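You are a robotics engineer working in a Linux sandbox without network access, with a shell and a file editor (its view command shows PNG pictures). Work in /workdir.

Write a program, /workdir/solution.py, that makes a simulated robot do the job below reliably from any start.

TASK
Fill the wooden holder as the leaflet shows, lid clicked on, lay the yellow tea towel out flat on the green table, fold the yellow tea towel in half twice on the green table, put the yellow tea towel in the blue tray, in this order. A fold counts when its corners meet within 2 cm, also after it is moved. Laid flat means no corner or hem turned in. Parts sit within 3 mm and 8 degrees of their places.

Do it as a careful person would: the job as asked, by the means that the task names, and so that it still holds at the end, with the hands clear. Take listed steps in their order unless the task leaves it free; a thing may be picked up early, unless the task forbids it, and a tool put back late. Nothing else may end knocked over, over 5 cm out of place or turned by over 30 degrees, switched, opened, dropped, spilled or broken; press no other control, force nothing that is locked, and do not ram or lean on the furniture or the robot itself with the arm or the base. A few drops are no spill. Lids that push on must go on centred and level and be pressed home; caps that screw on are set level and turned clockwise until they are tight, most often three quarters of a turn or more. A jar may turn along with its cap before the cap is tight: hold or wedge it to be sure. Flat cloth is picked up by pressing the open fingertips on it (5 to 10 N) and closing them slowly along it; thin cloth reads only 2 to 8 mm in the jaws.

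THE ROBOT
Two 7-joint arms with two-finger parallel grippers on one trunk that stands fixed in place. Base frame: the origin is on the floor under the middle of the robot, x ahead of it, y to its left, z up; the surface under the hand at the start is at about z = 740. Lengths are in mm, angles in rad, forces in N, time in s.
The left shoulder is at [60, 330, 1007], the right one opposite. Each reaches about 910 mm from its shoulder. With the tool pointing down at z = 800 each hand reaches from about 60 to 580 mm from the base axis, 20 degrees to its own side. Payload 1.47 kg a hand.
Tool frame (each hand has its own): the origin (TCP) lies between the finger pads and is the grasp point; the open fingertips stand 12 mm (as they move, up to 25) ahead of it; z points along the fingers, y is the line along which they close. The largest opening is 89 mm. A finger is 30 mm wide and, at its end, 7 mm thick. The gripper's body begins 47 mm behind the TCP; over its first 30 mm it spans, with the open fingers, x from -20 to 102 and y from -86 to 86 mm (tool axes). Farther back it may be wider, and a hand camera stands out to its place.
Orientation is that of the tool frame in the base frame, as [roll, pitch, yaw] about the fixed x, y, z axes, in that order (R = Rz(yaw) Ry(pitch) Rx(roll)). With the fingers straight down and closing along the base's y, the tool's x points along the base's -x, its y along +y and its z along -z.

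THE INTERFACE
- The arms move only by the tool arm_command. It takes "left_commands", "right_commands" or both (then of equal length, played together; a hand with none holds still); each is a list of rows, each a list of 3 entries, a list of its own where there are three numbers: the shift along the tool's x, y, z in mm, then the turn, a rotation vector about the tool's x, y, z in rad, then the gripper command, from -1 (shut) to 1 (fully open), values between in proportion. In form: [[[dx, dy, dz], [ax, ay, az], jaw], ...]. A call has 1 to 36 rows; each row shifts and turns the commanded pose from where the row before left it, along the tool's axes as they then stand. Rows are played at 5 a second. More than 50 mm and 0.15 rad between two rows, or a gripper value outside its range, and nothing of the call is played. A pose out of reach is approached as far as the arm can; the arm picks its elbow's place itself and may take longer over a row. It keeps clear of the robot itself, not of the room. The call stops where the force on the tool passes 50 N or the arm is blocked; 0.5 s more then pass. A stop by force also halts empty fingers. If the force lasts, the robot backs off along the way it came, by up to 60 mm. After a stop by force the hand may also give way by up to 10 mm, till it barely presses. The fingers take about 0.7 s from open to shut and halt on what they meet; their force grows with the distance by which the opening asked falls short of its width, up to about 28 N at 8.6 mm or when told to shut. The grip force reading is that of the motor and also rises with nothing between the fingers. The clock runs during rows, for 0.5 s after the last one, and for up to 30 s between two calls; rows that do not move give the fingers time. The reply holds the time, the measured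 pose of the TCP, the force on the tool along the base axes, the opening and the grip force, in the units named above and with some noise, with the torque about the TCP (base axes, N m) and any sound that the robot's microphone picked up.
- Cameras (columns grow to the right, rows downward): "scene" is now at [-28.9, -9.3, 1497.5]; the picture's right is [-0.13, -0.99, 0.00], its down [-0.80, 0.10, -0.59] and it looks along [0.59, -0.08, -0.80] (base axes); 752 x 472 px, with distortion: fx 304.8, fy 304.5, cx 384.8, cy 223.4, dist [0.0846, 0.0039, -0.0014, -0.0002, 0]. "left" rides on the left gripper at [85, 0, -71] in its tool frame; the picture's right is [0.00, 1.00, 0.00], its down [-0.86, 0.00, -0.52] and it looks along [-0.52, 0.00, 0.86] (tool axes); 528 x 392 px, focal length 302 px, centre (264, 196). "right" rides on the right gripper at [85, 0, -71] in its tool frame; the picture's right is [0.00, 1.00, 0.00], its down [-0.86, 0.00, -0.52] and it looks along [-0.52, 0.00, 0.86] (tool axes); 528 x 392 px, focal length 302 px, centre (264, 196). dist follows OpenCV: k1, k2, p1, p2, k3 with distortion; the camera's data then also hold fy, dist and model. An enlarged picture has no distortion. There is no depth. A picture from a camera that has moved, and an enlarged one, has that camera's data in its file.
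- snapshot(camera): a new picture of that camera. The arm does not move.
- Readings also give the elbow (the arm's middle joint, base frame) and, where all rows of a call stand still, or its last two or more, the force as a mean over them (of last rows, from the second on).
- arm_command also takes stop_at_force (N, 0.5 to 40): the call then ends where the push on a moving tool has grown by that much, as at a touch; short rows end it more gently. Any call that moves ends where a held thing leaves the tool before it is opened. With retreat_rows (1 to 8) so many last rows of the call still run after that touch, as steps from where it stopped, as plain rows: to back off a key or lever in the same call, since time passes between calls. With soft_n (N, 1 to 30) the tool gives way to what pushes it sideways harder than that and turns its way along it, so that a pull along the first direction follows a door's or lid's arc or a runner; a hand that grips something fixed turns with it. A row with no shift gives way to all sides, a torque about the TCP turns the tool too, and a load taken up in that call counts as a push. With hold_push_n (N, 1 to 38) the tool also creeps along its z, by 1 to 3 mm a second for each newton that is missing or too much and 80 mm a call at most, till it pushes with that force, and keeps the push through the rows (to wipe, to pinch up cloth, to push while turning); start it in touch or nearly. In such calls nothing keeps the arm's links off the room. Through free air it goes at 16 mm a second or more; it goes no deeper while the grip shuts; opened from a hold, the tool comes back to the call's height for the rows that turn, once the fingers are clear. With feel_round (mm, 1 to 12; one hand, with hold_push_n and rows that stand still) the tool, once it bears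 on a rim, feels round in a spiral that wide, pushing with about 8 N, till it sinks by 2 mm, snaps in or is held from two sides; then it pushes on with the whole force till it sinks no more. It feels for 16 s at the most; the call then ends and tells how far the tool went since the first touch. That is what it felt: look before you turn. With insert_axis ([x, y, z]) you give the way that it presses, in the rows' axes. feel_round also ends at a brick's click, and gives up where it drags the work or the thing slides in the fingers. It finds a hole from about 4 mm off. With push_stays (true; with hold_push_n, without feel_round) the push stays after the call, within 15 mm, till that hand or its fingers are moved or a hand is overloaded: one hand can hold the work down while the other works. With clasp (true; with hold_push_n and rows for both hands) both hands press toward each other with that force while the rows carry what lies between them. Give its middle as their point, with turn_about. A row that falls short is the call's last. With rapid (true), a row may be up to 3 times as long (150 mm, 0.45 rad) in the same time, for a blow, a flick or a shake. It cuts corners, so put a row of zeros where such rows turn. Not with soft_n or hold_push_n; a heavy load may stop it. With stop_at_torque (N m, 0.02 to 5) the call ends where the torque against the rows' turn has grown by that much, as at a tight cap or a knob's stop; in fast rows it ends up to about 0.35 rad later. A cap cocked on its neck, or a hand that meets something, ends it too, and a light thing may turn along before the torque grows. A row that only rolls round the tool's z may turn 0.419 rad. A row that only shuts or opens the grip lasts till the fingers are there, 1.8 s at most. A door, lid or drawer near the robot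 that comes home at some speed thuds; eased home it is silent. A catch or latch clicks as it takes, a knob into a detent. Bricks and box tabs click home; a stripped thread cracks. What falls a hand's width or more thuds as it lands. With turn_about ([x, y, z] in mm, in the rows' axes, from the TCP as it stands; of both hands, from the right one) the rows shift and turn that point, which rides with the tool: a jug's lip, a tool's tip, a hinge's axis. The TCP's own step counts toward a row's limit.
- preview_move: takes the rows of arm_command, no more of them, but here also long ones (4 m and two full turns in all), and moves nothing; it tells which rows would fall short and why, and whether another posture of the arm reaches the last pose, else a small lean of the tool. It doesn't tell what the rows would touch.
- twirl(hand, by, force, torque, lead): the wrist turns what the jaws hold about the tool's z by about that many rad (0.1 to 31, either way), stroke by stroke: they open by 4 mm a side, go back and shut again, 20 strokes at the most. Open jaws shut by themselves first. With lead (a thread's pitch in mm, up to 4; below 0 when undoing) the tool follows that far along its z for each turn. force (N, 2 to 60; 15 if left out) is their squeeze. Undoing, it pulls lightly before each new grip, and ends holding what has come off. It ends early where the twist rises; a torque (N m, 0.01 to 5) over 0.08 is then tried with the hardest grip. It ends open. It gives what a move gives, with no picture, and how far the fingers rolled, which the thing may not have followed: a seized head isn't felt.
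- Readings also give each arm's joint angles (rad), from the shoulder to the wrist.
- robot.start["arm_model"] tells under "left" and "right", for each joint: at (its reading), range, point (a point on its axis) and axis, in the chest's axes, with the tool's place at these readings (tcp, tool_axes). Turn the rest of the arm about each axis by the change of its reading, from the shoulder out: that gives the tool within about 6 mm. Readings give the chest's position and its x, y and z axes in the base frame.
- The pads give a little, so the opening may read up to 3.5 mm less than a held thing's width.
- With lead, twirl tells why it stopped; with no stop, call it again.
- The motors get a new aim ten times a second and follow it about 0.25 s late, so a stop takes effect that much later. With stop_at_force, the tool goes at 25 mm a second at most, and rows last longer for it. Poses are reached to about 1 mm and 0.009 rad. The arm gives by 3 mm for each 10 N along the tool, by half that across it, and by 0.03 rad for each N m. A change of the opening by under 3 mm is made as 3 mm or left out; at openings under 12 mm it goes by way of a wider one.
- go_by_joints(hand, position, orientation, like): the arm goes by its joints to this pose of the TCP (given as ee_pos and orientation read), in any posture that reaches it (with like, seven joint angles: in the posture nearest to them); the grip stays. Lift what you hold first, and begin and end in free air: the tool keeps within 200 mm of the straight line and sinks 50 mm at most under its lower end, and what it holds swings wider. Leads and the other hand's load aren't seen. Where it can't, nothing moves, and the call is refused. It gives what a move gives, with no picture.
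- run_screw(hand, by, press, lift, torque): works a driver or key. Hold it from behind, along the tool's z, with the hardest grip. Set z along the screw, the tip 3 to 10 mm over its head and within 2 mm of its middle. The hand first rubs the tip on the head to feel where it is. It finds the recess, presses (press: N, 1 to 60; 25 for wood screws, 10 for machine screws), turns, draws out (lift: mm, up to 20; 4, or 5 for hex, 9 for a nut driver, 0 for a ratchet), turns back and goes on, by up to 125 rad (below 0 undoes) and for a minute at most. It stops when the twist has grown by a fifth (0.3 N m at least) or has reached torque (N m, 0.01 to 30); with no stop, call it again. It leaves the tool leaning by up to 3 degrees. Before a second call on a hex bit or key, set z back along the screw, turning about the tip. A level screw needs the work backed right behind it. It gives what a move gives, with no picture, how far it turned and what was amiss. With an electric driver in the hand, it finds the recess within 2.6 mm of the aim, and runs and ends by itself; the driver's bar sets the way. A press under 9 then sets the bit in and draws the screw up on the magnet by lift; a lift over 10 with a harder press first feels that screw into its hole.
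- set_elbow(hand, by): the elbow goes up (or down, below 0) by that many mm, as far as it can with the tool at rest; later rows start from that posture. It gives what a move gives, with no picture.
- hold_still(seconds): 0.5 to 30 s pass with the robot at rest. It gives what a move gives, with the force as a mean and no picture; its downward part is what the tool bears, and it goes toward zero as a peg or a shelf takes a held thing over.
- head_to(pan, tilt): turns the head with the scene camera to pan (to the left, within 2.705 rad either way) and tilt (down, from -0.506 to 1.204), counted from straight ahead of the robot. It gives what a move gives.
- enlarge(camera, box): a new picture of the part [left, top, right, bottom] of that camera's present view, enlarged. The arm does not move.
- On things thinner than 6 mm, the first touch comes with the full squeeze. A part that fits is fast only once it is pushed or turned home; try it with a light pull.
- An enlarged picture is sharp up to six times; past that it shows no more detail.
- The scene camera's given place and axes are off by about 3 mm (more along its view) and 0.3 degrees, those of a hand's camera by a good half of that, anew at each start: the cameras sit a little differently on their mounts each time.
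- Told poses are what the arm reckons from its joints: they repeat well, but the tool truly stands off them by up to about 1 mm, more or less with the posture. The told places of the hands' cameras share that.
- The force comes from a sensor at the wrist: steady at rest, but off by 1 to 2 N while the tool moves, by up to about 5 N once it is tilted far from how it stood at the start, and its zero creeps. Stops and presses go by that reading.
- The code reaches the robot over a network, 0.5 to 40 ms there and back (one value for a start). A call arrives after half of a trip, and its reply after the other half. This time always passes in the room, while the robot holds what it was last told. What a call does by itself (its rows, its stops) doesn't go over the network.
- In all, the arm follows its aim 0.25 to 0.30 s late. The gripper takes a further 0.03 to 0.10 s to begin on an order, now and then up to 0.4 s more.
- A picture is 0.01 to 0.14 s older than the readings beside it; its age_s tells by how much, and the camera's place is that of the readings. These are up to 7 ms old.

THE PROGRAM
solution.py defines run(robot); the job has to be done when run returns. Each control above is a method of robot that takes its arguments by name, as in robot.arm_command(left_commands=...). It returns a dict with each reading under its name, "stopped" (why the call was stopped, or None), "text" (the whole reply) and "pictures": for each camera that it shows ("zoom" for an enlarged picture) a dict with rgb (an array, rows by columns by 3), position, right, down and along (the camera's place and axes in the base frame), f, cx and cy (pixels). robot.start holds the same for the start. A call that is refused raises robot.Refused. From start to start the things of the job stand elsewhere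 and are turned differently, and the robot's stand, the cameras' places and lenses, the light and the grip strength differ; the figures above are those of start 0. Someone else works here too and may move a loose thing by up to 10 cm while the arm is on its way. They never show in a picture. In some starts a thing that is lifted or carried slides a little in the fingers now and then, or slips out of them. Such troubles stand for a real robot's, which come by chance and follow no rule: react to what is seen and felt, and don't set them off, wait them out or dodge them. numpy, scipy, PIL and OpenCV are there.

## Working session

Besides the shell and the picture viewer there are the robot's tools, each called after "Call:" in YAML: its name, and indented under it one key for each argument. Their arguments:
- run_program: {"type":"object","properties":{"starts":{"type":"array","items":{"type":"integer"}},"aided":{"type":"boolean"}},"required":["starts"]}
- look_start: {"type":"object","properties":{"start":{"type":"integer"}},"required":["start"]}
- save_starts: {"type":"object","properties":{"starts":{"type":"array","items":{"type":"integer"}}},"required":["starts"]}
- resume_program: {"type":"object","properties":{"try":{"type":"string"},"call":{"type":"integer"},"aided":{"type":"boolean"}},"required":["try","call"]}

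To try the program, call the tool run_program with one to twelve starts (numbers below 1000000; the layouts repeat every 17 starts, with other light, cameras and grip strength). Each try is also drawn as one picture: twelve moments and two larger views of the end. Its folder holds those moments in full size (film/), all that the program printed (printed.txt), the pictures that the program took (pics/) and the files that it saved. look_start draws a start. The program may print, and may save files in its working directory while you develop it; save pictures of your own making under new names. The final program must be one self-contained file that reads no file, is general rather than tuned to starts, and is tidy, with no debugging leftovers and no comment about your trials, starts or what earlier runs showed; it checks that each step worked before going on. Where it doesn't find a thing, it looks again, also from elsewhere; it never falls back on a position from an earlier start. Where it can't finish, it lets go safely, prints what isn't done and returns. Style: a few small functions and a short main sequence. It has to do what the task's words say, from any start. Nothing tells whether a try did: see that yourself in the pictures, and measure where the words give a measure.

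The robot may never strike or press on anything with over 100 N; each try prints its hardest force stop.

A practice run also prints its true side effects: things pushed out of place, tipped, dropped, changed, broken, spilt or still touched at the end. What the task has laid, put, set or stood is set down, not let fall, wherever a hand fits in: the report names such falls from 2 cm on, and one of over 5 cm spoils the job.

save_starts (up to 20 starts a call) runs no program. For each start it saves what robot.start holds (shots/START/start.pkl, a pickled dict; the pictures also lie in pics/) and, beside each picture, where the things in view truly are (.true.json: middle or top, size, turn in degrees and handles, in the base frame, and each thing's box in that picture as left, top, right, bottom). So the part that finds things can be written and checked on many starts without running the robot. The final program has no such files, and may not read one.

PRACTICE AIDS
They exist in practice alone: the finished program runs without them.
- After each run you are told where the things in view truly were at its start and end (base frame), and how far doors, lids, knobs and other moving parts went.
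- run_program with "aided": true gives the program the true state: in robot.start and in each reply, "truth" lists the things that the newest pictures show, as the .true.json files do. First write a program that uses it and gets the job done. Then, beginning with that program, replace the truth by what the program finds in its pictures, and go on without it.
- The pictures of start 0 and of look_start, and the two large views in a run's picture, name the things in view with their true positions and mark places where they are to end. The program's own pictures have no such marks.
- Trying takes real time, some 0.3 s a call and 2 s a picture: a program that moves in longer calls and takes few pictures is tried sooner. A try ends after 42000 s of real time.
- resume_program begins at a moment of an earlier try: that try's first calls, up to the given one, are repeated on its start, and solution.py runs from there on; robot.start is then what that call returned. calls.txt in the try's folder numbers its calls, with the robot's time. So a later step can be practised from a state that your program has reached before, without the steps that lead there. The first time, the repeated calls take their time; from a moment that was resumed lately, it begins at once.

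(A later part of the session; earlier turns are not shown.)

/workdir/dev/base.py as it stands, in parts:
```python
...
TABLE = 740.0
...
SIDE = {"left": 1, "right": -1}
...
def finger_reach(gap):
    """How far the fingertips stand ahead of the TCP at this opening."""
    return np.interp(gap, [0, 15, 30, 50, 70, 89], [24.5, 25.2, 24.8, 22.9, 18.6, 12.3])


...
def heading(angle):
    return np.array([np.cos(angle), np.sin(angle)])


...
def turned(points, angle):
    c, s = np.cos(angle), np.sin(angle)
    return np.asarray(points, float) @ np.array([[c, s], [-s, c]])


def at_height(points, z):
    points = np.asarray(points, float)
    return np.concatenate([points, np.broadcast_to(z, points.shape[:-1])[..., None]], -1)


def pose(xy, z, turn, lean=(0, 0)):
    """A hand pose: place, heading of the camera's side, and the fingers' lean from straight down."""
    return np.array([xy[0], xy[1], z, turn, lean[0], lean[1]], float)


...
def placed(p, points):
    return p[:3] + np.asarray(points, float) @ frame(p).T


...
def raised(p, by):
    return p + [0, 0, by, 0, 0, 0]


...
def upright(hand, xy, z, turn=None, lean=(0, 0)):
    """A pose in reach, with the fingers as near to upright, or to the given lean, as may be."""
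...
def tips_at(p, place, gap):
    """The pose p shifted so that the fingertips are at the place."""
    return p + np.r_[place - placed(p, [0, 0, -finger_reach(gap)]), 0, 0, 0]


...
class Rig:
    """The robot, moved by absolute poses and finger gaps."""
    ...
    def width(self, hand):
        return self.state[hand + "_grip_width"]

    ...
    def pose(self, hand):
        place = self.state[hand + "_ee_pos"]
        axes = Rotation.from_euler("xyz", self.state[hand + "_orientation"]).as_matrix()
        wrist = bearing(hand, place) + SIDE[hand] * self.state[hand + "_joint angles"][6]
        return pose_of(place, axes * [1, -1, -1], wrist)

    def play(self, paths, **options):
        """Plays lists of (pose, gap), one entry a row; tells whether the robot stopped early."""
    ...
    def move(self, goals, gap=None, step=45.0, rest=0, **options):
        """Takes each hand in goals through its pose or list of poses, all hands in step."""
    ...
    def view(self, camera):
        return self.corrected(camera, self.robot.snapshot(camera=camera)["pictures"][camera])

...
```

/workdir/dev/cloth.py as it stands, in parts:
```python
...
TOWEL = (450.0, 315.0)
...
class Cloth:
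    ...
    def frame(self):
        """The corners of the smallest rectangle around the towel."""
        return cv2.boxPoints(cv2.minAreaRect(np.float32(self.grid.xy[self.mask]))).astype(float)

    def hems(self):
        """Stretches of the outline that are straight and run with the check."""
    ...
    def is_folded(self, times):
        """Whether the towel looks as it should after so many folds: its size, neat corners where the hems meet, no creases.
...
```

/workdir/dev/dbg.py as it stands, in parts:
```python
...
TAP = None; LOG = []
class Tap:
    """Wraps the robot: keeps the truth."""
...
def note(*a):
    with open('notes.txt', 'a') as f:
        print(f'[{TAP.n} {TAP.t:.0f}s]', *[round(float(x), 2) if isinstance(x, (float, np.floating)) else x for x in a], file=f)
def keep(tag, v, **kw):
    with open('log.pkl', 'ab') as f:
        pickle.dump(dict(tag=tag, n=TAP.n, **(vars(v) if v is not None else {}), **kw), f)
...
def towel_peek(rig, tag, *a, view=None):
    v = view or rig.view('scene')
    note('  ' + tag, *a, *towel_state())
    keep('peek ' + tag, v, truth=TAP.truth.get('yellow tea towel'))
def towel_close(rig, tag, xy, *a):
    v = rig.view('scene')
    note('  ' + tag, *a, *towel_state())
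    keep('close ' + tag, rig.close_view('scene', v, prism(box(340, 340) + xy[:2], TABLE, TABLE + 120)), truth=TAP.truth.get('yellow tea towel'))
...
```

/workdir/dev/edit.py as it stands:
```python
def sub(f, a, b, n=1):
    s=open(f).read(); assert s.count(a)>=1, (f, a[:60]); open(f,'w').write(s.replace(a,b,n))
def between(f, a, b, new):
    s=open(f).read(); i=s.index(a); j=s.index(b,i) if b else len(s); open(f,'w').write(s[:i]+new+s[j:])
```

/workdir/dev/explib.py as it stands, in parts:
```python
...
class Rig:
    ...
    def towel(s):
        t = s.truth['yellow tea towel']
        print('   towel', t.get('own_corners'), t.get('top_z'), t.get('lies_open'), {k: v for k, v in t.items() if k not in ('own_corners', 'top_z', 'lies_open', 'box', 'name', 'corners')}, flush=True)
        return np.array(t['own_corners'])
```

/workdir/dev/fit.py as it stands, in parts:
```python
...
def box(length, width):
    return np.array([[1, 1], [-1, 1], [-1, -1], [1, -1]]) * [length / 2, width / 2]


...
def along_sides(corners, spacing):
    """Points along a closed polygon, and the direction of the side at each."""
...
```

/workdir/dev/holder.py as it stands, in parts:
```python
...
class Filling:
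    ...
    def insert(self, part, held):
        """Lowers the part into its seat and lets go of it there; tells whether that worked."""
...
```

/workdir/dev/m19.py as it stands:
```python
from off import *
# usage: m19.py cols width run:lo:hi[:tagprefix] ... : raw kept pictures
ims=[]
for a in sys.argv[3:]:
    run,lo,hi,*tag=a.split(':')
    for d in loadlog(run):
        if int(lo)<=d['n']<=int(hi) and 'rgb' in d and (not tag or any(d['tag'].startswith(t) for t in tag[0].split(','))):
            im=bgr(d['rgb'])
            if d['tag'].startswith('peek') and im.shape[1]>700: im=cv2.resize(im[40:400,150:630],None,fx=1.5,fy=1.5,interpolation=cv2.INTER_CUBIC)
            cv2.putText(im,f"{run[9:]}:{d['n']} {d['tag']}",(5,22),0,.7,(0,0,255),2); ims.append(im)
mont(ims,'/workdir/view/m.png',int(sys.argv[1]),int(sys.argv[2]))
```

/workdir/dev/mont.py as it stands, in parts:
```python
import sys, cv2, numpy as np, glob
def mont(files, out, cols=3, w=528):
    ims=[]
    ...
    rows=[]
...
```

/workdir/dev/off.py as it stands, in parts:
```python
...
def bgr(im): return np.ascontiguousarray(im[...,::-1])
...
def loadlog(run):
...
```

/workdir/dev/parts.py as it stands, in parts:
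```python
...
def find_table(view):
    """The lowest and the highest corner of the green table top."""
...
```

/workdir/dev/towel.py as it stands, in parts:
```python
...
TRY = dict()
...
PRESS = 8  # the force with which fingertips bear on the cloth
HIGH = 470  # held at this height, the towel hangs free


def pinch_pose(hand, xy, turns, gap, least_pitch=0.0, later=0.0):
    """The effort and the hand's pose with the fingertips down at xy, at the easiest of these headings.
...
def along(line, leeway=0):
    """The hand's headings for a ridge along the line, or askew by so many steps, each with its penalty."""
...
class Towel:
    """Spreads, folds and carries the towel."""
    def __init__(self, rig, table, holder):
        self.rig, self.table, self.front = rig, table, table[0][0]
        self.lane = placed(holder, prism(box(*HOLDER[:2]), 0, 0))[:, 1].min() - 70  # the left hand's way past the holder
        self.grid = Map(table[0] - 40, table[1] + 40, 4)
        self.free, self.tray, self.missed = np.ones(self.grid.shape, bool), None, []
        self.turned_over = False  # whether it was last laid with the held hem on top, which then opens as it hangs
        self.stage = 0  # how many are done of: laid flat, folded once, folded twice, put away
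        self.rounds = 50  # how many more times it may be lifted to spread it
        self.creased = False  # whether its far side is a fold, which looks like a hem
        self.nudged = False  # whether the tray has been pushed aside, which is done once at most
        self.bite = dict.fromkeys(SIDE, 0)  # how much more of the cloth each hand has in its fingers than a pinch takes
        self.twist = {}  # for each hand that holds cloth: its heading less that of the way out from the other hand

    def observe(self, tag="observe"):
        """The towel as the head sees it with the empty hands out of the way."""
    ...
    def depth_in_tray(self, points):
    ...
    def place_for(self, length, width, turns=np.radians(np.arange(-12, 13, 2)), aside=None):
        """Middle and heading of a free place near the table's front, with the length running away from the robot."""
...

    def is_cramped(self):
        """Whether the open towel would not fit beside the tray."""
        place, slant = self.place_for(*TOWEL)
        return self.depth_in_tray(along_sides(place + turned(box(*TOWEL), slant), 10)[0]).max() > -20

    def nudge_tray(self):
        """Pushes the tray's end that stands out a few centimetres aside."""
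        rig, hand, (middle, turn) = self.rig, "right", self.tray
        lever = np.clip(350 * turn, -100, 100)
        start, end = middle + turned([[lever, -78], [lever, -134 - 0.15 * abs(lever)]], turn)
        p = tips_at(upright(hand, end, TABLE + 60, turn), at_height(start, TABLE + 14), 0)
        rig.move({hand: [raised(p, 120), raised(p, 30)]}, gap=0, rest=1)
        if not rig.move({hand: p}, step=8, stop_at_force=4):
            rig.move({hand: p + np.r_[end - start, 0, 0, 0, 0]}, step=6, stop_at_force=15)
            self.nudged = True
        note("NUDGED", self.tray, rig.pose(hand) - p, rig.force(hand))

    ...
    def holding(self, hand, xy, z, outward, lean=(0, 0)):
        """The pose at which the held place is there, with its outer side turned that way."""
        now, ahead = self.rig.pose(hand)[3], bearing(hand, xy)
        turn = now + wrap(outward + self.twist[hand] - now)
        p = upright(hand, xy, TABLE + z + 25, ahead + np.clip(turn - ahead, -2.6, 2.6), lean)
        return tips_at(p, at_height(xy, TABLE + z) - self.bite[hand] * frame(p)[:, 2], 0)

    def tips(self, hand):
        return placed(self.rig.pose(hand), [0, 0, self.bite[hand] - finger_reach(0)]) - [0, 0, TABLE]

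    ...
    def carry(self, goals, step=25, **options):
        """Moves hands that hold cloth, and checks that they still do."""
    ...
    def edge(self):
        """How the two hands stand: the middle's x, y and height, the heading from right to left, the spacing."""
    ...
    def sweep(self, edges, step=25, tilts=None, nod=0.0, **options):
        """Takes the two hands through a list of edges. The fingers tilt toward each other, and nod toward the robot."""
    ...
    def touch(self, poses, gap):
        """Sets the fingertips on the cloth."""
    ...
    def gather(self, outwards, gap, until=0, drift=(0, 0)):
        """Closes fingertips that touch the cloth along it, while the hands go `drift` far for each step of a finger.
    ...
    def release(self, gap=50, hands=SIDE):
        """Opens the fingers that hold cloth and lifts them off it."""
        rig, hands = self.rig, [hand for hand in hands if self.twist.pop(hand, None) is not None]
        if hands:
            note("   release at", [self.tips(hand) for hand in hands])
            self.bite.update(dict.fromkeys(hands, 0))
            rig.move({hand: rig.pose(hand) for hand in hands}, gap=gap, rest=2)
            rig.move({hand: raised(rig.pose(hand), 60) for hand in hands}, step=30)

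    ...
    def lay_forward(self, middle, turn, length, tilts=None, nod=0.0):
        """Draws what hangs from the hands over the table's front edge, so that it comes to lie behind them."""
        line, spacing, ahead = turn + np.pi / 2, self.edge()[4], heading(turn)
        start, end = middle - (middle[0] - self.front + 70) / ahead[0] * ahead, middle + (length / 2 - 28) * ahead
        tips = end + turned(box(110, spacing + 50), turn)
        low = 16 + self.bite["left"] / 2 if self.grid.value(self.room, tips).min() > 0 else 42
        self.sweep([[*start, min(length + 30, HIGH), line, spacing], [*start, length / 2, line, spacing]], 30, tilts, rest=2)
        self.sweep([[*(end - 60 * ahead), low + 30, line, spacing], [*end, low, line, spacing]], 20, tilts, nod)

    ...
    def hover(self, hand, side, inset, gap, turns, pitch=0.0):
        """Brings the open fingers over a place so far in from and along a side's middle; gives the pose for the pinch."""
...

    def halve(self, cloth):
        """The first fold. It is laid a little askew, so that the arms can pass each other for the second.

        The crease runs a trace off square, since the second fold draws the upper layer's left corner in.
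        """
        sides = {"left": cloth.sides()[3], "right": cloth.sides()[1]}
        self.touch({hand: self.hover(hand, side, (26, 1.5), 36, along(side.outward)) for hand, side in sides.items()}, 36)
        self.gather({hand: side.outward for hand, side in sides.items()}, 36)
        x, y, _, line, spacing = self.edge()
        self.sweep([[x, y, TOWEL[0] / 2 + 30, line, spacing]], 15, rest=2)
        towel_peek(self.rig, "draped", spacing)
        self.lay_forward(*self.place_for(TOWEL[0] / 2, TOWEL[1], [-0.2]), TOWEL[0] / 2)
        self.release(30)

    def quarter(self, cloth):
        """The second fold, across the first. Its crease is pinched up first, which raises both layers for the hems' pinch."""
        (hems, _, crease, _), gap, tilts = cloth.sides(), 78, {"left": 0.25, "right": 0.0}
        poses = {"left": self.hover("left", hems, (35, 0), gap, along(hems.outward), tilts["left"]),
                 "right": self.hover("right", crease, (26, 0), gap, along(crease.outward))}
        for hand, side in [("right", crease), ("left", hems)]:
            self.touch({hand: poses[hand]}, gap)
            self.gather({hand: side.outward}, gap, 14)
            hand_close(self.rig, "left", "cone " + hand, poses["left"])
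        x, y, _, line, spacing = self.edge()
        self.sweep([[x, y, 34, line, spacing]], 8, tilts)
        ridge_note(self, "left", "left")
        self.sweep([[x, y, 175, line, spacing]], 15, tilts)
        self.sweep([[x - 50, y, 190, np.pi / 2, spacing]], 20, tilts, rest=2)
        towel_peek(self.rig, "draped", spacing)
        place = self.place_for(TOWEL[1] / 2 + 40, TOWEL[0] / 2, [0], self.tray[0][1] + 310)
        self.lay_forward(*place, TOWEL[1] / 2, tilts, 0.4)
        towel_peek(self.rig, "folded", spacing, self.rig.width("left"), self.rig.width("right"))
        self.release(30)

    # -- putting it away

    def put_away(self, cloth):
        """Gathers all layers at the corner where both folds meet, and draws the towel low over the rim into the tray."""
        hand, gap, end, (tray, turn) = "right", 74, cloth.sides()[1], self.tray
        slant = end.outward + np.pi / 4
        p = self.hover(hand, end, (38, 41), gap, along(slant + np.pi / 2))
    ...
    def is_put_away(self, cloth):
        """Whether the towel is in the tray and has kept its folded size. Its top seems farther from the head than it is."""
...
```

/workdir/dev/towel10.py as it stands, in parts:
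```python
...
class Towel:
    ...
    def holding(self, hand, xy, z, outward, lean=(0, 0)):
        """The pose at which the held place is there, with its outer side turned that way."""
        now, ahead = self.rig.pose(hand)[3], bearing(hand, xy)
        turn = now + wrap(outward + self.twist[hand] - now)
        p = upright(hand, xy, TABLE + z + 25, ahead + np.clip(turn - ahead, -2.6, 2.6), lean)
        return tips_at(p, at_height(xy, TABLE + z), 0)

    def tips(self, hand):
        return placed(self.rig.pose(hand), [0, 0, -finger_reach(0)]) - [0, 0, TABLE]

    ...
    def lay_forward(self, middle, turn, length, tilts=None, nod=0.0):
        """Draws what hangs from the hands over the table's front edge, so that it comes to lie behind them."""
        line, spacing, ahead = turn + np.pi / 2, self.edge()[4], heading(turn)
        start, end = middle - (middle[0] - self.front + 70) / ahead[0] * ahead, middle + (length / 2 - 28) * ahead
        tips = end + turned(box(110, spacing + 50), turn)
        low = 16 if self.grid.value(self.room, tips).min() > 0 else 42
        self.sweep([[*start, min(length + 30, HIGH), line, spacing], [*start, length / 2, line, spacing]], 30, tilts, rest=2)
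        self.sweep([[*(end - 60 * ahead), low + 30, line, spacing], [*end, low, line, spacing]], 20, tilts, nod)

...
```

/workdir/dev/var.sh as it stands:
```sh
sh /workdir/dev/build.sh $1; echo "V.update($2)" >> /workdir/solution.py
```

```bash
cd /workdir; python3 dev/m41.py 050 2>&1 | cut -c1-170 | head -90
```

```text
start119 [337 | l L446 fromnear +2.7 | r L444 fromnear +3.1 w[2.5, 2.0] | dz(far-near) +7 -2 | fin [ 3  1 -1] [-1  4 -1]
start119 [598 | l L453 fromnear +3.1 | r L454 fromnear +3.1 w[2.5, 2.8] | dz(far-near) +15 +2 | fin [17 -2 -5] [ 4  5 -2]
start119 [731 | l L454 fromnear +2.1 | r L456 fromnear +4.0 w[2.5, 2.8] | dz(far-near) +1 +1 | fin [-1 -4 -5] [ 1 -6 -2]
start120 [555 | l L433 fromnear -0.8 | r L446 fromnear -6.8 w[2.5, 2.5] | dz(far-near) +40 -2 | fin [44 14  5] [ 5 27 -2]
start120 [693 | l L438 fromnear +1.8 | r L455 fromnear +4.3 w[2.5, 2.5] | dz(far-near) +2 +4 | fin [-2 -5 -4] [ 3 -7 -3]
start122 [409 | l L443 fromnear +1.9 | r L456 fromnear +3.2 w[2.6, 2.6] | dz(far-near) +1 +0 | fin [-1 -4 -7] [ 1 -8 -2]
start122 [644 | l L451 fromnear +2.2 | r L454 fromnear +0.9 w[2.9, 2.6] | dz(far-near) +1 +2 | fin [ 2  1 -3] [ 1 -3 -1]
start123 [387 | l L449 fromnear +1.3 | r L453 fromnear -1.7 w[2.9, 2.3] | dz(far-near) +2 +2 | fin [ 3 -1 -3] [-1  0 -3]
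start124 [378 | l L449 fromnear -3.9 | r L456 fromnear +0.9 w[2.4, 2.8] | dz(far-near) -20 +1 | fin [-19 -10  -3] [  2 -18  -1]
start125 [389 | l L419 fromnear +0.3 | r L412 fromnear -6.9 w[2.4, 2.4] | dz(far-near) -8 -7 | fin [-11 -11   0] [-10 -24 -13]
start125 [486 | l L452 fromnear +2.7 | r L437 fromnear +1.4 w[2.4, 2.4] | dz(far-near) +5 +15 | fin [ 2  4 -2] [18 10  0]
start125 [752 | l L448 fromnear -0.4 | r L446 fromnear +0.5 w[2.4, 2.4] | dz(far-near) -19 +4 | fin [-23 -19   1] [ -3 -36 -10]
start126 [406 | l L455 fromnear +1.5 | r L454 fromnear +2.1 w[2.7, 2.7] | dz(far-near) -1 +1 | fin [-1 -5 -1] [-1 -9 -2]
start126 [587 | l L450 fromnear +0.4 | r L455 fromnear +3.5 w[2.3, 2.3] | dz(far-near) -8 +1 | fin [-18 -17   3] [  1 -20  -1]
start126 [668 | l L452 fromnear +0.5 | r L453 fromnear +2.2 w[2.7, 2.3] | dz(far-near) +2 +3 | fin [-11   0  -8] [ 2 -5 -1]
start127 [440 | l L449 fromnear +1.6 | r L401 fromnear -3.0 w[2.8, 2.8] | dz(far-near) +2 +4 | fin [ 2  2 -1] [ 2  0 -2]
start128 [576 | l L449 fromnear +2.9 | r L457 fromnear +3.6 w[2.5, 2.9] | dz(far-near) +3 +1 | fin [ 3  2 -3] [ 1  1 -2]
start129 [295 | l L451 fromnear +1.1 | r L438 fromnear +3.9 w[2.3, 2.0] | dz(far-near) +2 +10 | fin [ 3  3 -2] [-2  1 -2]
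start129 [747 | l L452 fromnear +1.0 | r L445 fromnear +1.9 w[2.9, 2.9] | dz(far-near) +0 +3 | fin [ 3  8 -4] [ 0  0 -2]
start130 [456 | l L432 fromnear -2.7 | r L454 fromnear +1.3 w[2.7, 2.7] | dz(far-near) +11 +0 | fin [-2 -3 -3] [ 0 -4 -1]
```

```bash
cd /workdir; cat > dev/m43.py <<'EOF'
import re,glob,sys,numpy as np
np.set_printoptions(suppress=True,linewidth=200,precision=0)
for f in sorted(sum([glob.glob(f'/workdir/runs/{p}*/notes.txt') for p in sys.argv[1:]],[])):
    L=open(f).read().split('\n'); last=None
    for l in L:
        m=re.search(r'\[\[.*?\]\]',l)
        if not m: continue
        C=np.array(eval(m[0]),float); D=np.linalg.norm(C[:,None]-C,axis=-1)
        tag=l.split()[2]
        s=f"{tag:9s} x {C[:,0]-C[:,0].min()} y {C[:,1]-C[:,1].min()} z {C[:,2]-740} gap {D.max():.0f}"
        if tag=='FOLD2': last=s
        if tag=='gathered': print(f.split('/')[-2],l.split()[0]); print('    ',last)
        if tag in('gathered','carried','TRAY'): print('    ',s)
EOF
python3 dev/m43.py 04 05; python3 dev/m19.py 3 420 050_start127:0:2000:close,tray,fold2 048_start104:0:2000:close,tray,fold2 2>&1 | tail -1
```

```text
040_start92 [13
     FOLD2     x [39. 16.  0. 81.] y [ 6.  0. 18.  0.] z [1. 1. 1. 1.] gap 83
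     gathered  x [ 8.  4. 23.  0.] y [45. 68. 80.  0.] z [1. 1. 1. 1.] gap 83
     TRAY      x [ 6.  1. 12.  0.] y [33. 61. 62.  0.] z [5. 5. 6. 5.] gap 63
041_start92 [13
     FOLD2     x [39. 16.  0. 81.] y [ 6.  0. 18.  0.] z [1. 1. 1. 1.] gap 83
     gathered  x [13. 12. 32.  0.] y [48. 71. 78.  0.] z [1. 1. 1. 1.] gap 84
     TRAY      x [12.  0. 12.  6.] y [37. 51. 56.  0.] z [5. 5. 5. 5.] gap 56
042_start104 [354
     FOLD2     x [2. 0. 3. 9.] y [1. 2. 0. 4.] z [2. 3. 5. 1.] gap 9
     gathered  x [9. 3. 0. 8.] y [ 8. 13.  9.  0.] z [2. 5. 7. 1.] gap 14
     TRAY      x [11.  1. 14.  0.] y [6. 1. 1. 0.] z [6. 8. 6. 5.] gap 14
042_start110 [390
     FOLD2     x [ 0.  2.  4. 16.] y [0. 4. 2. 7.] z [1. 4. 6. 1.] gap 17
     gathered  x [1. 5. 0. 8.] y [16. 14.  8.  0.] z [1. 5. 6. 1.] gap 17
     TRAY      x [ 2. 20. 27.  0.] y [17. 17.  7.  0.] z [5. 5. 6. 5.] gap 28
042_start112 [656
     FOLD2     x [ 2.  0.  1. 16.] y [2. 8. 3. 0.] z [1. 3. 4. 1.] gap 18
     gathered  x [1. 6. 4. 0.] y [17. 20. 20.  0.] z [1. 2. 4. 1.] gap 21
     TRAY      x [0. 2. 3. 9.] y [21. 36. 55.  0.] z [5. 5. 5. 5.] gap 55
042_start115 [645
     FOLD2     x [ 0.  1.  5. 13.] y [3. 2. 0. 1.] z [2. 4. 5. 1.] gap 13
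     gathered  x [3. 2. 0. 0.] y [14. 13.  7.  0.] z [2. 3. 5. 1.] gap 14
     TRAY      x [ 1.  3.  0. 22.] y [24. 38. 35.  0.] z [5. 5. 6. 5.] gap 42
042_start117 [528
     FOLD2     x [11.  4. 24.  0.] y [ 2.  5.  0. 32.] z [3. 3. 5. 1.] gap 40
     gathered  x [ 0.  8.  5. 31.] y [17. 17.  0. 27.] z [4. 4. 5. 1.] gap 38
     TRAY      x [ 2.  7.  0. 35.] y [23. 13.  0. 30.] z [ 7.  9. 10.  6.] gap 46Traceback (most recent call last):
  File "/workdir/dev/m43.py", line 10, in <module>
    s=f"{tag:9s} x {C[:,0]-C[:,0].min()} y {C[:,1]-C[:,1].min()} z {C[:,2]-740} gap {D.max():.0f}"
                                                                    ~^^^^^
IndexError: index 2 is out of bounds for axis 1 with size 2
```

View /workdir/view/m.png

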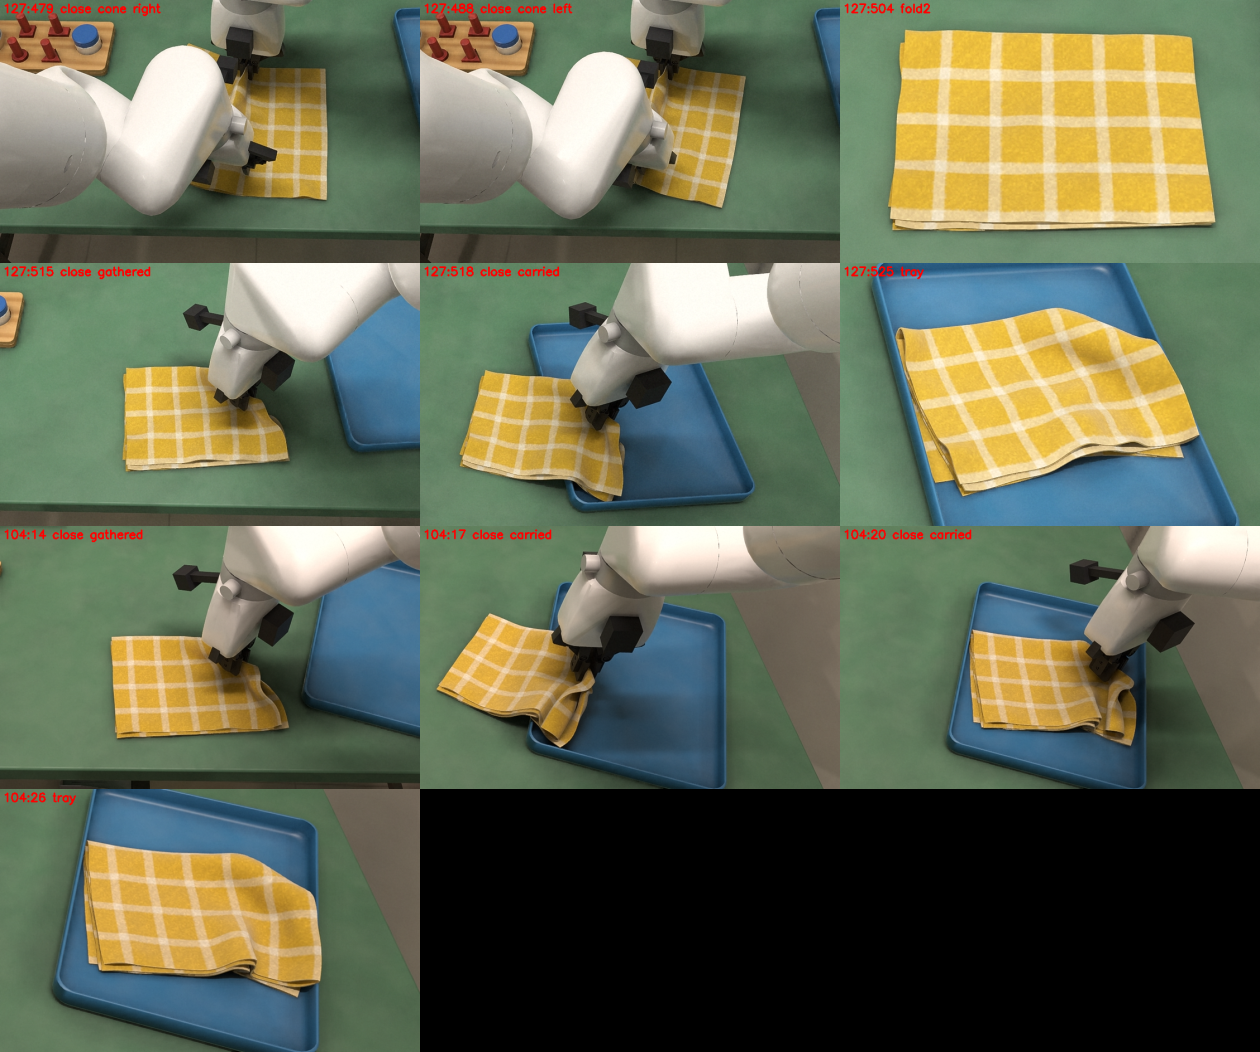

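```bash
cd /workdir; sed -i 's/        C=np.array(eval(m\[0\]),float); D=/        C=np.array(eval(m[0]),float)\n        if C.shape!=(4,3): continue\n        D=/' dev/m43.py; python3 dev/m43.py 043 044 045 046 047 048 049 05 | tail -60; for r in 043 044 045 046 047 048 049; do grep -h -A12 "def put_away" runs/${r}_start*/solution.py | grep -E "hover|gather\(|way = \[\(" | sort -u | cut -c1-150; echo; done
```

```text
043_start104 [53
     FOLD2     x [ 1.  0.  4. 10.] y [0. 1. 0. 3.] z [2. 3. 5. 1.] gap 10
     gathered  x [ 1.  0.  5. 11.] y [0. 2. 1. 4.] z [2. 3. 5. 1.] gap 11
     TRAY      x [17.  5.  0. 37.] y [ 4.  6. 11.  0.] z [ 5.  5. 10.  5.] gap 39
044_start104 [14
     None
     gathered  x [0. 0. 9. 9.] y [16. 18.  0. 13.] z [2. 4. 6. 1.] gap 20
     carried   x [1. 2. 0. 7.] y [19. 20.  0. 12.] z [2. 4. 6. 1.] gap 20
     carried   x [1. 2. 0. 6.] y [16. 16.  0. 10.] z [42. 46. 37. 39.] gap 18
     TRAY      x [1. 3. 0. 6.] y [12. 10.  0.  8.] z [40. 43. 29. 34.] gap 17
        self.gather({hand: end.outward}, gap, TRY["puntil"], TRY["pdrift"] * heading(end.outward))
        self.touch({hand: self.hover(hand, end, TRY["deep"], gap, along(end.outward + np.pi / 2))}, gap)

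        self.gather({hand: outward}, gap, TRY["puntil"], across * way)
        self.touch({hand: self.hover(hand, crease, TRY["deep"], gap, [(crease.outward + across * np.pi / 2, 0)])}, gap)

        self.gather({hand: outward}, gap, TRY["puntil"], across * way)
        self.touch({hand: self.hover(hand, crease, TRY["deep"], gap, [(crease.outward + across * np.pi / 2, 0)])}, gap)

        p = self.hover(hand, end, TRY["inset"], gap, along(end.outward)) + np.r_[(79 - TRY["deep"]) * ahead, 0, 0, 0, 0]
        self.gather({hand: end.outward}, gap, TRY["puntil"], TRY["pdrift"] * ahead)
        self.gather({hand: outward}, gap, TRY["puntil"], across * way)
        self.touch({hand: self.hover(hand, crease, TRY["deep"], gap, [(crease.outward + across * np.pi / 2, 0)])}, gap)

        p = self.hover(hand, end, TRY["inset"], gap, along(end.outward)) + np.r_[(79 - TRY["deep"]) * ahead, 0, 0, 0, 0]
        self.gather({hand: end.outward}, gap, TRY["puntil"], TRY["pdrift"] * ahead)
        self.gather({hand: outward}, gap, TRY["puntil"], across * way)
        self.touch({hand: self.hover(hand, crease, TRY["deep"], gap, [(crease.outward + across * np.pi / 2, 0)])}, gap)

        p = self.hover(hand, end, TRY["inset"], gap, along(end.outward)) + np.r_[(79 - TRY["deep"]) * ahead, 0, 0, 0, 0]
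        p = self.hover(hand, end, TRY["inset"], gap, along(slant + np.pi / 2)) + np.r_[(79 - TRY["deep"]) * ahead, 0, 0, 0, 0]
        self.gather({hand: end.outward}, gap, TRY["puntil"], TRY["pdrift"] * ahead)
        self.gather({hand: end.outward}, gap, TRY["puntil"], TRY["pdrift"] * heading(slant))
        self.gather({hand: outward}, gap, TRY["puntil"], across * way)
        self.touch({hand: self.hover(hand, crease, TRY["deep"], gap, [(crease.outward + across * np.pi / 2, 0)])}, gap)

        p = self.hover(hand, end, 38, gap, along(slant + np.pi / 2), aside=41)
        self.gather({hand: end.outward + np.pi / 2}, gap, 14, heading(slant))
        way = [(-20, 215, 32, -0.2), (-30, 160, 50, -0.4), (-45, 70, 50, -0.5), (-35, 0, 45, -0.4), (30, -58, 18, 0)]
Traceback (most recent call last):
  File "/workdir/dev/m43.py", line 8, in <module>
    C=np.array(eval(m[0]),float)
ValueError: setting an array element with a sequence. The requested array has an inhomogeneous shape after 1 dimensions. The detected shape was (3,) + inhomogeneous part.
```

```bash
cd /workdir; sed -i 's/m=re.search(r.*$/m=re.search(r"\\[(\\[-?\\d+, -?\\d+, \\d+\\](, )?){4}\\]",l)/' dev/m43.py; python3 dev/m43.py 045 046 047 048 049 05 | tail -60; for r in 045 046 047 048 049; do tail -n 2 runs/${r}_start*/solution.py | cut -c1-200; done
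```

```text
045_start104 [14
     None
     gathered  x [1. 2. 1. 0.] y [10. 10.  5.  0.] z [2. 4. 6. 1.] gap 11
     carried   x [0. 2. 7. 2.] y [7. 5. 0. 5.] z [1. 3. 9. 1.] gap 13
     carried   x [0. 3. 6. 1.] y [ 9.  7.  0. 10.] z [ 7.  9. 10.  5.] gap 12
     carried   x [ 3.  9. 16.  0.] y [8. 5. 0. 7.] z [6. 8. 9. 5.] gap 18
     TRAY      x [ 4. 10. 18.  0.] y [8. 6. 0. 7.] z [6. 8. 9. 5.] gap 20
046_start104 [13
     None
     gathered  x [ 1.  0.  6. 11.] y [0. 1. 2. 3.] z [2. 4. 5. 1.] gap 12
     carried   x [ 1.  0.  8. 11.] y [0. 2. 2. 4.] z [2. 4. 6. 1.] gap 12
     carried   x [ 2.  0.  8. 11.] y [2. 0. 0. 3.] z [5. 6. 9. 5.] gap 11
     TRAY      x [ 2.  0.  7. 11.] y [2. 1. 0. 2.] z [5. 6. 9. 5.] gap 11
047_start104 [13
     None
     gathered  x [ 0.  0.  7. 10.] y [0. 2. 1. 3.] z [2. 4. 6. 1.] gap 10
     carried   x [ 4.  0.  8. 14.] y [4. 4. 0. 4.] z [2. 3. 5. 1.] gap 14
     carried   x [ 7.  0.  5. 22.] y [6. 5. 0. 2.] z [27. 23. 23. 31.] gap 24
     carried   x [ 6.  0.  8. 22.] y [10.  3.  0. 22.] z [ 5.  7. 10.  5.] gap 29
     TRAY      x [ 6.  0.  8. 22.] y [ 9.  2.  0. 21.] z [ 5.  8. 10.  5.] gap 29
048_start104 [13
     None
     gathered  x [ 1.  0.  6. 11.] y [0. 2. 0. 4.] z [2. 4. 6. 1.] gap 12
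     carried   x [ 1.  0.  4. 10.] y [4. 5. 0. 1.] z [2. 4. 6. 1.] gap 11
     carried   x [ 2.  0.  6. 11.] y [ 5.  3.  0. 13.] z [ 7.  8. 10.  5.] gap 15
     TRAY      x [ 2.  0.  6. 11.] y [ 5.  3.  0. 13.] z [ 7.  8. 10.  5.] gap 15
050_start127 [514
     FOLD2     x [ 5. 18.  0.  0.] y [4. 7. 2. 0.] z [9. 1. 1. 7.] gap 20
     gathered  x [ 6. 17.  0.  1.] y [2. 9. 3. 0.] z [8. 1. 1. 7.] gap 19
     carried   x [ 6. 18.  0.  0.] y [0. 2. 2. 0.] z [9. 1. 1. 8.] gap 19
     TRAY      x [ 7. 13.  0.  2.] y [ 3. 21.  0.  0.] z [13.  5.  5. 12.] gap 25
V = {}
V.update(dict(across=1, deep=58, pgap=78, open=78, rub=4, way=[[(-190,52,0),(-60,52,0)],[(-10,40,0),(32,40,0)],[(0,14,0)]]))
V = {}
V.update(dict(how='put_away_end', inset=26, deep=60, pgap=78, pdrift=1, odrift=0, open=78, rub=4, way=[[(-150,62,0),(-70,62,0)],[(20,55,0),(85,20,0)]]))
V = {}
V.update(dict(how='put_away_end', inset=26, deep=52, pgap=78, pdrift=1, odrift=1, open=70, rub=4, way=[[(-165,-25,105,0,0),(-70,-25,105,0,0)],[(20,-25,105,0,0),(48,-25,90,0,0)],[(76,35,20,0,0)]]))
V = {}
V.update(dict(how='put_away_corner', slant=0.78, inset=38, deep=38, pgap=74, pdrift=1, odrift=1, open=60, rub=0, way=[[(-185,-25,40,-0.3,0),(-160,-30,50,-0.4,0),(-70,-45,50,-0.5,0)],[(0,-35,45,-0.4,0)
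    f.place([part])
    note('placed', f.is_seated(part, f.find_holder()))
```

```bash
cd /workdir; python3 dev/m19.py 4 350 046_start104:0:2000:close,tray 047_start104:0:2000:close,tray 045_start104:0:2000:close,tray 2>&1 | tail -1; grep -h -A16 "def put_away_end" runs/046_start104/solution.py
```

```text
    def put_away_end(self, cloth):
        rig, hand, gap, end, (tray, turn) = self.rig, "right", TRY["pgap"], cloth.sides()[1], self.tray
        outward = turn - np.pi / 2
        way, ahead = heading(outward), heading(end.outward + np.pi / 2)
        p = self.hover(hand, end, TRY["inset"], gap, along(end.outward)) + np.r_[(79 - TRY["deep"]) * ahead, 0, 0, 0, 0]
        self.touch({hand: p}, gap)
        self.gather({hand: end.outward}, gap, TRY["puntil"], TRY["pdrift"] * ahead)
        towel_close(self.rig, "gathered", tray - 190 * way)
        for leg in TRY["way"]:
            self.carry({hand: [self.holding(hand, tray + far * way, z, outward, nod * way) for far, z, nod in leg]}, 12)
            towel_close(self.rig, "carried", tray - 50 * way)
        if TRY["rub"]:
            rig.move({hand: raised(rig.pose(hand), -self.tips(hand)[2] - 4)}, step=4, stop_at_force=2)
            self.rub([hand], rig.width(hand), TRY["open"], TRY["rub"], TRY["odrift"] * heading(turn))
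        self.release(TRY["open"])

    def is_put_away(self, cloth):
```

View /workdir/view/m.png

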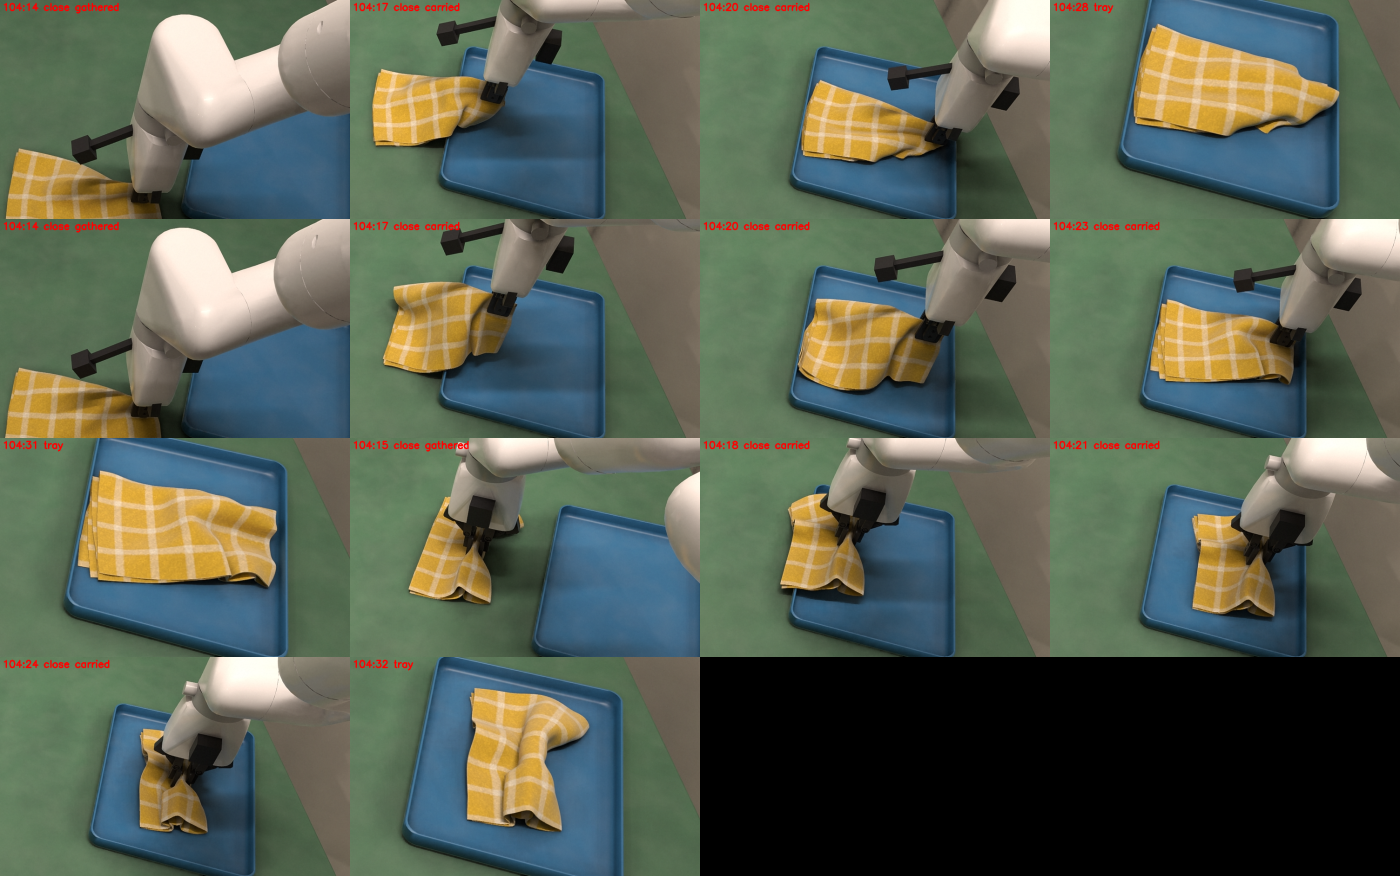

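```bash
cd /workdir; python3 - <<'EOF'
import sys,glob; sys.path.insert(0,'dev')
from off import *
ims=[]
for d in loadlog('050_start122'):
    if 728<=d['n']<=755 and 'rgb' in d:
        im=bgr(d['rgb']); cv2.putText(im,f"{d['n']} {d['tag']}",(5,22),0,.7,(0,0,255),2); ims.append(im)
mont(ims,'/workdir/view/m.png',3,520)
EOF
grep -h "ASTRAY" runs/04[2-9]*/notes.txt runs/05*/notes.txt | cut -c1-200 | wc -l;  grep -H "ASTRAY" runs/04[2-9]*/notes.txt runs/05*/notes.txt | cut -c6-100
```

```text
18
042_start103/notes.txt:[199 256s] ASTRAY 21.26 {'left': array([ -3.7 ,   1.2 , -20.9 ,  -0.  , 
042_start103/notes.txt:[381 738s] ASTRAY 382.78 {'left': array([ 119.85, -203.1 , -301.51,   -1
042_start103/notes.txt:[382 738s] ASTRAY 167.06 {'left': array([  17.38, -115.02, -119.91,   -0
042_start103/notes.txt:[383 739s] ASTRAY 559.68 {'left': array([ 288.39, -261.52, -402.1 ,   -1
042_start103/notes.txt:[385 740s] ASTRAY 629.64 {'left': array([ 482.79, -195.1 , -353.97,   -1
042_start103/notes.txt:[386 741s] ASTRAY 501.23 {'left': array([ -36.  , -189.76,   57.49,   -1
042_start103/notes.txt:[388 744s] ASTRAY 60.0 {'left': array([  0. ,  -0.3, -31.3,  -0. ,  -0. 
042_start108/notes.txt:[362 620s] ASTRAY 78.86 {'left': array([14.55, 20.19, 30.18,  0.24,  0. 
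042_start108/notes.txt:[363 626s] ASTRAY 216.07 {'left': array([-174.97,   25.98,  124.09,    0
042_start108/notes.txt:[365 629s] ASTRAY 48.82 {'left': array([ -0.8 ,   1.  , -48.8 ,   0.  , 
042_start118/notes.txt:[211 265s] ASTRAY 24.17 {'left': array([ -5.1 ,   1.  , -23.6 ,   0.  , 
050_start122/notes.txt:[743 1609s] ASTRAY 63.58 {'left': array([-11.66, -16.21, -60.37,   0.24,
050_start122/notes.txt:[744 1610s] ASTRAY 174.46 {'left': array([ -10.03, -164.52,  -57.19,    
050_start122/notes.txt:[745 1611s] ASTRAY 62.55 {'left': array([-12.46, -11.74, -60.17,   0.24,
050_start122/notes.txt:[748 1619s] ASTRAY 209.2 {'left': array([-196.36,    0.26,   72.13,    0
050_start124/notes.txt:[439 858s] ASTRAY 21.51 {'left': array([ -0.3,  -0.4, -21.5,  -0. ,   0.
050_start126/notes.txt:[224 277s] ASTRAY 23.5 {'left': array([ -5.9 ,   1.4 , -22.7 ,  -0.  ,  
050_start129/notes.txt:[438 803s] ASTRAY 29.6 {'right': array([ -0.4,  -0.2, -29.6,  -0. ,   0.
```

View /workdir/view/m.png

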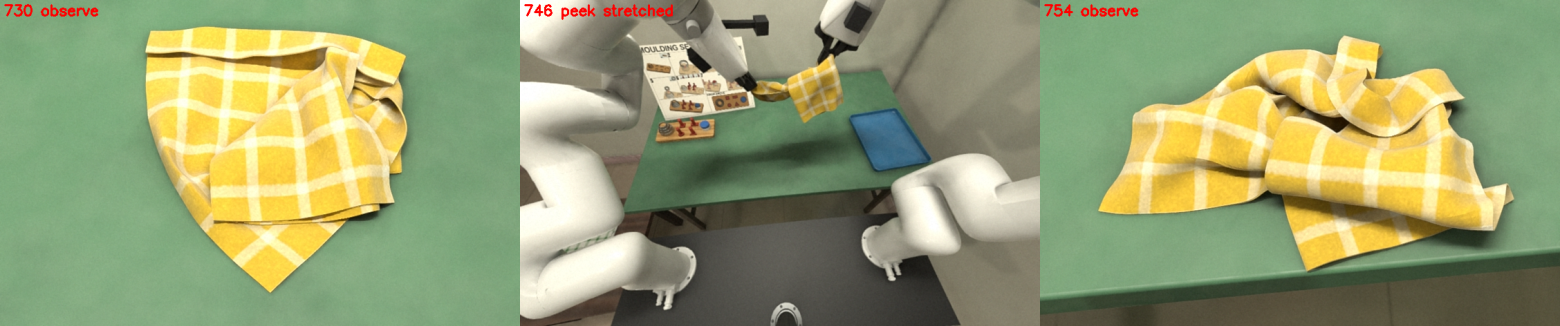

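```bash
cd /workdir; cp dev/towel.py dev/towel11.py; cat dev/edit.py; python3 - <<'EOF'
import sys; sys.path.insert(0,'dev')
from edit import *
f='/workdir/dev/towel.py'
sub(f,'''        self.bite = dict.fromkeys(SIDE, 0)  # how much more of the cloth each hand has in its fingers than a pinch takes
''','')
sub(f,"at_height(xy, TABLE + z) - self.bite[hand] * frame(p)[:, 2], 0)","at_height(xy, TABLE + z), 0)")
sub(f,"[0, 0, self.bite[hand] - finger_reach(0)]","[0, 0, -finger_reach(0)]")
sub(f,'''            self.bite.update(dict.fromkeys(hands, 0))
''','')
sub(f,'low = 16 + self.bite["left"] / 2 if','low = 16 if')
between(f,'    def is_cramped(self):','    def nudge_tray','''    def is_cramped(self):
        """Whether the open towel would not fit beside the tray with a little room to spare."""
        size = TOWEL[0], TOWEL[1] + 30
        place, slant = self.place_for(*size)
        return self.depth_in_tray(along_sides(place + turned(box(*size), slant), 10)[0]).max() > -2

''')
between(f,'    def halve(self, cloth):','    def is_put_away','''    def halve(self, cloth):
        """The first fold. It is laid a little askew, so that the arms can pass each other for the second."""
        sides = {"left": cloth.sides()[3], "right": cloth.sides()[1]}
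        self.touch({hand: self.hover(hand, side, (26, 0), 36, along(side.outward)) for hand, side in sides.items()}, 36)
        self.gather({hand: side.outward for hand, side in sides.items()}, 36)
        x, y, _, line, spacing = self.edge()
        self.sweep([[x, y, TOWEL[0] / 2 + 30, line, spacing]], 15, rest=2)
        towel_peek(self.rig, "draped", spacing)
        middle, turn = self.place_for(TOWEL[0] / 2 + DRAW, TOWEL[1], [-0.2])
        self.lay_forward(middle - DRAW / 2 * heading(turn), turn, TOWEL[0] / 2)
        self.release(30)

    def take_loop(self, crease):
        """Draws the halved towel along by its crease, so that it rises in a loop, and takes that by its faces at the hems.

        A pinch would draw the upper layer in farther than the lower one.
        """
        rig, xy, ahead = self.rig, self.tips("right")[:2], heading(crease)
        self.carry({"right": [self.holding("right", xy + far * ahead, 50, crease) for far in (0, DRAW - 10)]}, 10, rest=1)
        p = pinch_pose("left", self.tips("right")[:2] - 163 * ahead, along(crease), 74, 0.3)[1]
        if p is None:
            raise Lost
        rig.move({"left": [upright("left", p, TABLE + 140, p[3], p[4:]), raised(p, 60), raised(p, 10)]}, gap=74, step=25, rest=1)
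        hand_peek(rig, "left", "around")
        tips = placed(raised(p, 10), [0, 0, -finger_reach(74)])
        rig.play({"left": [(tips_at(p, tips, gap), gap) for gap in (60, 46, 30, 30)]})
        rig.move({hand: rig.pose(hand) + np.r_[10 * ahead, 0, 0, 0, 0] for hand in SIDE}, step=10, rest=1)
        p = raised(rig.pose("left"), TRY.get("rise", 12))
        rig.play({"left": [(p, gap) for gap in (30, 30, 0, 0)]})
        self.twist["left"] = p[3] - crease - np.pi
        hand_peek(rig, "left", "shut")

    def quarter(self, cloth):
        """The second fold, across the first."""
        crease, gap, tilts = cloth.sides()[2], 78, {"left": 0.18, "right": 0.0}
        self.touch({"right": self.hover("right", crease, (26, 0), gap, along(crease.outward))}, gap)
        self.gather({"right": crease.outward}, gap, 14)
        self.take_loop(crease.outward)
        x, y, _, line, spacing = self.edge()
        self.sweep([[x, y, 50, line, spacing]], 8, tilts)
        self.sweep([[x, y, 175, line, spacing]], 15, tilts)
        self.sweep([[x - 50, y, 190, np.pi / 2, spacing]], 20, tilts, rest=2)
        towel_peek(self.rig, "draped", spacing)
        place = self.place_for(TOWEL[1] / 2 + 40, TOWEL[0] / 2, [0], self.tray[0][1] + 310)
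        self.lay_forward(*place, TOWEL[1] / 2, tilts, 0.5)
        self.release(30)

    # -- putting it away

    def put_away(self, cloth):
        """Gathers all layers at the closed end, lifts that over the tray's rim and draws the rest in low behind it."""
        hand, gap, end, (tray, turn) = "right", 78, cloth.sides()[1], self.tray
        self.touch({hand: self.hover(hand, end, TRY["inset"], gap, along(end.outward))}, gap)
        self.gather({hand: end.outward}, gap, 14, TRY["drift"] * heading(end.outward + np.pi / 2))
        towel_close(self.rig, "gathered", self.tips(hand)[:2] + [0, 50])
        for leg in TRY["way"]:
            self.carry({hand: [self.holding(hand, tray + turned(xy, turn), z, turn - np.pi / 2 + swing) for *xy, z, swing in leg]}, 12)
            towel_close(self.rig, "carried", tray + [0, 50])
        if TRY["shove"]:
            self.rig.move({hand: self.rig.pose(hand) + np.r_[TRY["shove"] * heading(turn), 0, 0, 0, 0]}, gap=60, step=6)
        self.release(60)

''')
sub(f,"HIGH = 470  # held at this height, the towel hangs free\n","HIGH = 470  # held at this height, the towel hangs free\nDRAW = 38  # how far the halved towel is drawn along for its second fold\n")
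open('/workdir/dev/dbg.py','a').write('''
def hand_peek(rig, hand, tag):
    v = rig.view(hand); keep('hand ' + tag, v); T = TAP.truth.get('yellow tea towel'); d = ()
    if T:
        C = np.array(T['own_corners'], float); M = rig.pose(hand); u = heading(M[3]); d = ('across', ((C[:, :2] - M[:2]) @ turned(u, np.pi / 2)).round(), 'along', ((C[:, :2] - M[:2]) @ u).round(), 'z', C[:, 2] - TABLE)
    note('  ' + tag, *d, 'w', rig.width('left'), rig.width('right'))
''')
EOF
cat > dev/e23.py <<'EOF'
def run(robot):
    robot = Tap(robot); rig = Rig(robot)
    TRY.update(V); note('VARIANT', V)
    rig.parked = set(SIDE); rig.scene_error = np.array(V.get("err", [2.99, 2.47, -4.56]))
    table = find_table(rig.view('scene'))
    th = robot.truth['wooden holder']
    t = Towel(rig, table, pose(th['centre'][:2], TABLE, np.radians(th['yaw'])))
    try:
        t.quarter(t.observe('fold1'))
        c = t.observe('fold2'); c.is_folded(2)
        t.put_away(c)
        t.is_put_away(t.observe('tray'))
    except (Trouble, Lost) as e:
        note('TROUBLE', repr(e))
    note('real', time.time()-robot.t0)
V = dict(inset=(26, 24), drift=1, shove=0, rise=12, way=[[(-10, 175, 90, 0), (-20, 75, 90, 0)], [(35, 40, 28, 0)], [(35, -40, 24, 0)], [(35, -82, 20, 0)]])
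EOF
sh dev/var.sh e23.py "dict(rise=4)"; python3 dev/lint.py | grep -v unused
cat > dev/last.sh <<'EOF'
cd /workdir; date; d=$(ls -d runs/*_start* | tail -1); grep -E "around|shut|folded|in tray|TROUB|PINCH|LOST|stopped|ASTRAY" $d/notes.txt | cut -c1-150; python3 dev/m43.py $(basename $d); python3 dev/m19.py ${1:-4} 350 $(basename $d):0:1000:${2:-hand,close,fold2,tray}
EOF
```

```text
def sub(f, a, b, n=1):
    s=open(f).read(); assert s.count(a)>=1, (f, a[:60]); open(f,'w').write(s.replace(a,b,n))
def between(f, a, b, new):
    s=open(f).read(); i=s.index(a); j=s.index(b,i) if b else len(s); open(f,'w').write(s[:i]+new+s[j:])
never used Filling
never used LOG
never used fill
never used hand_close
never used os
never used ridge_note
never used tidy
```

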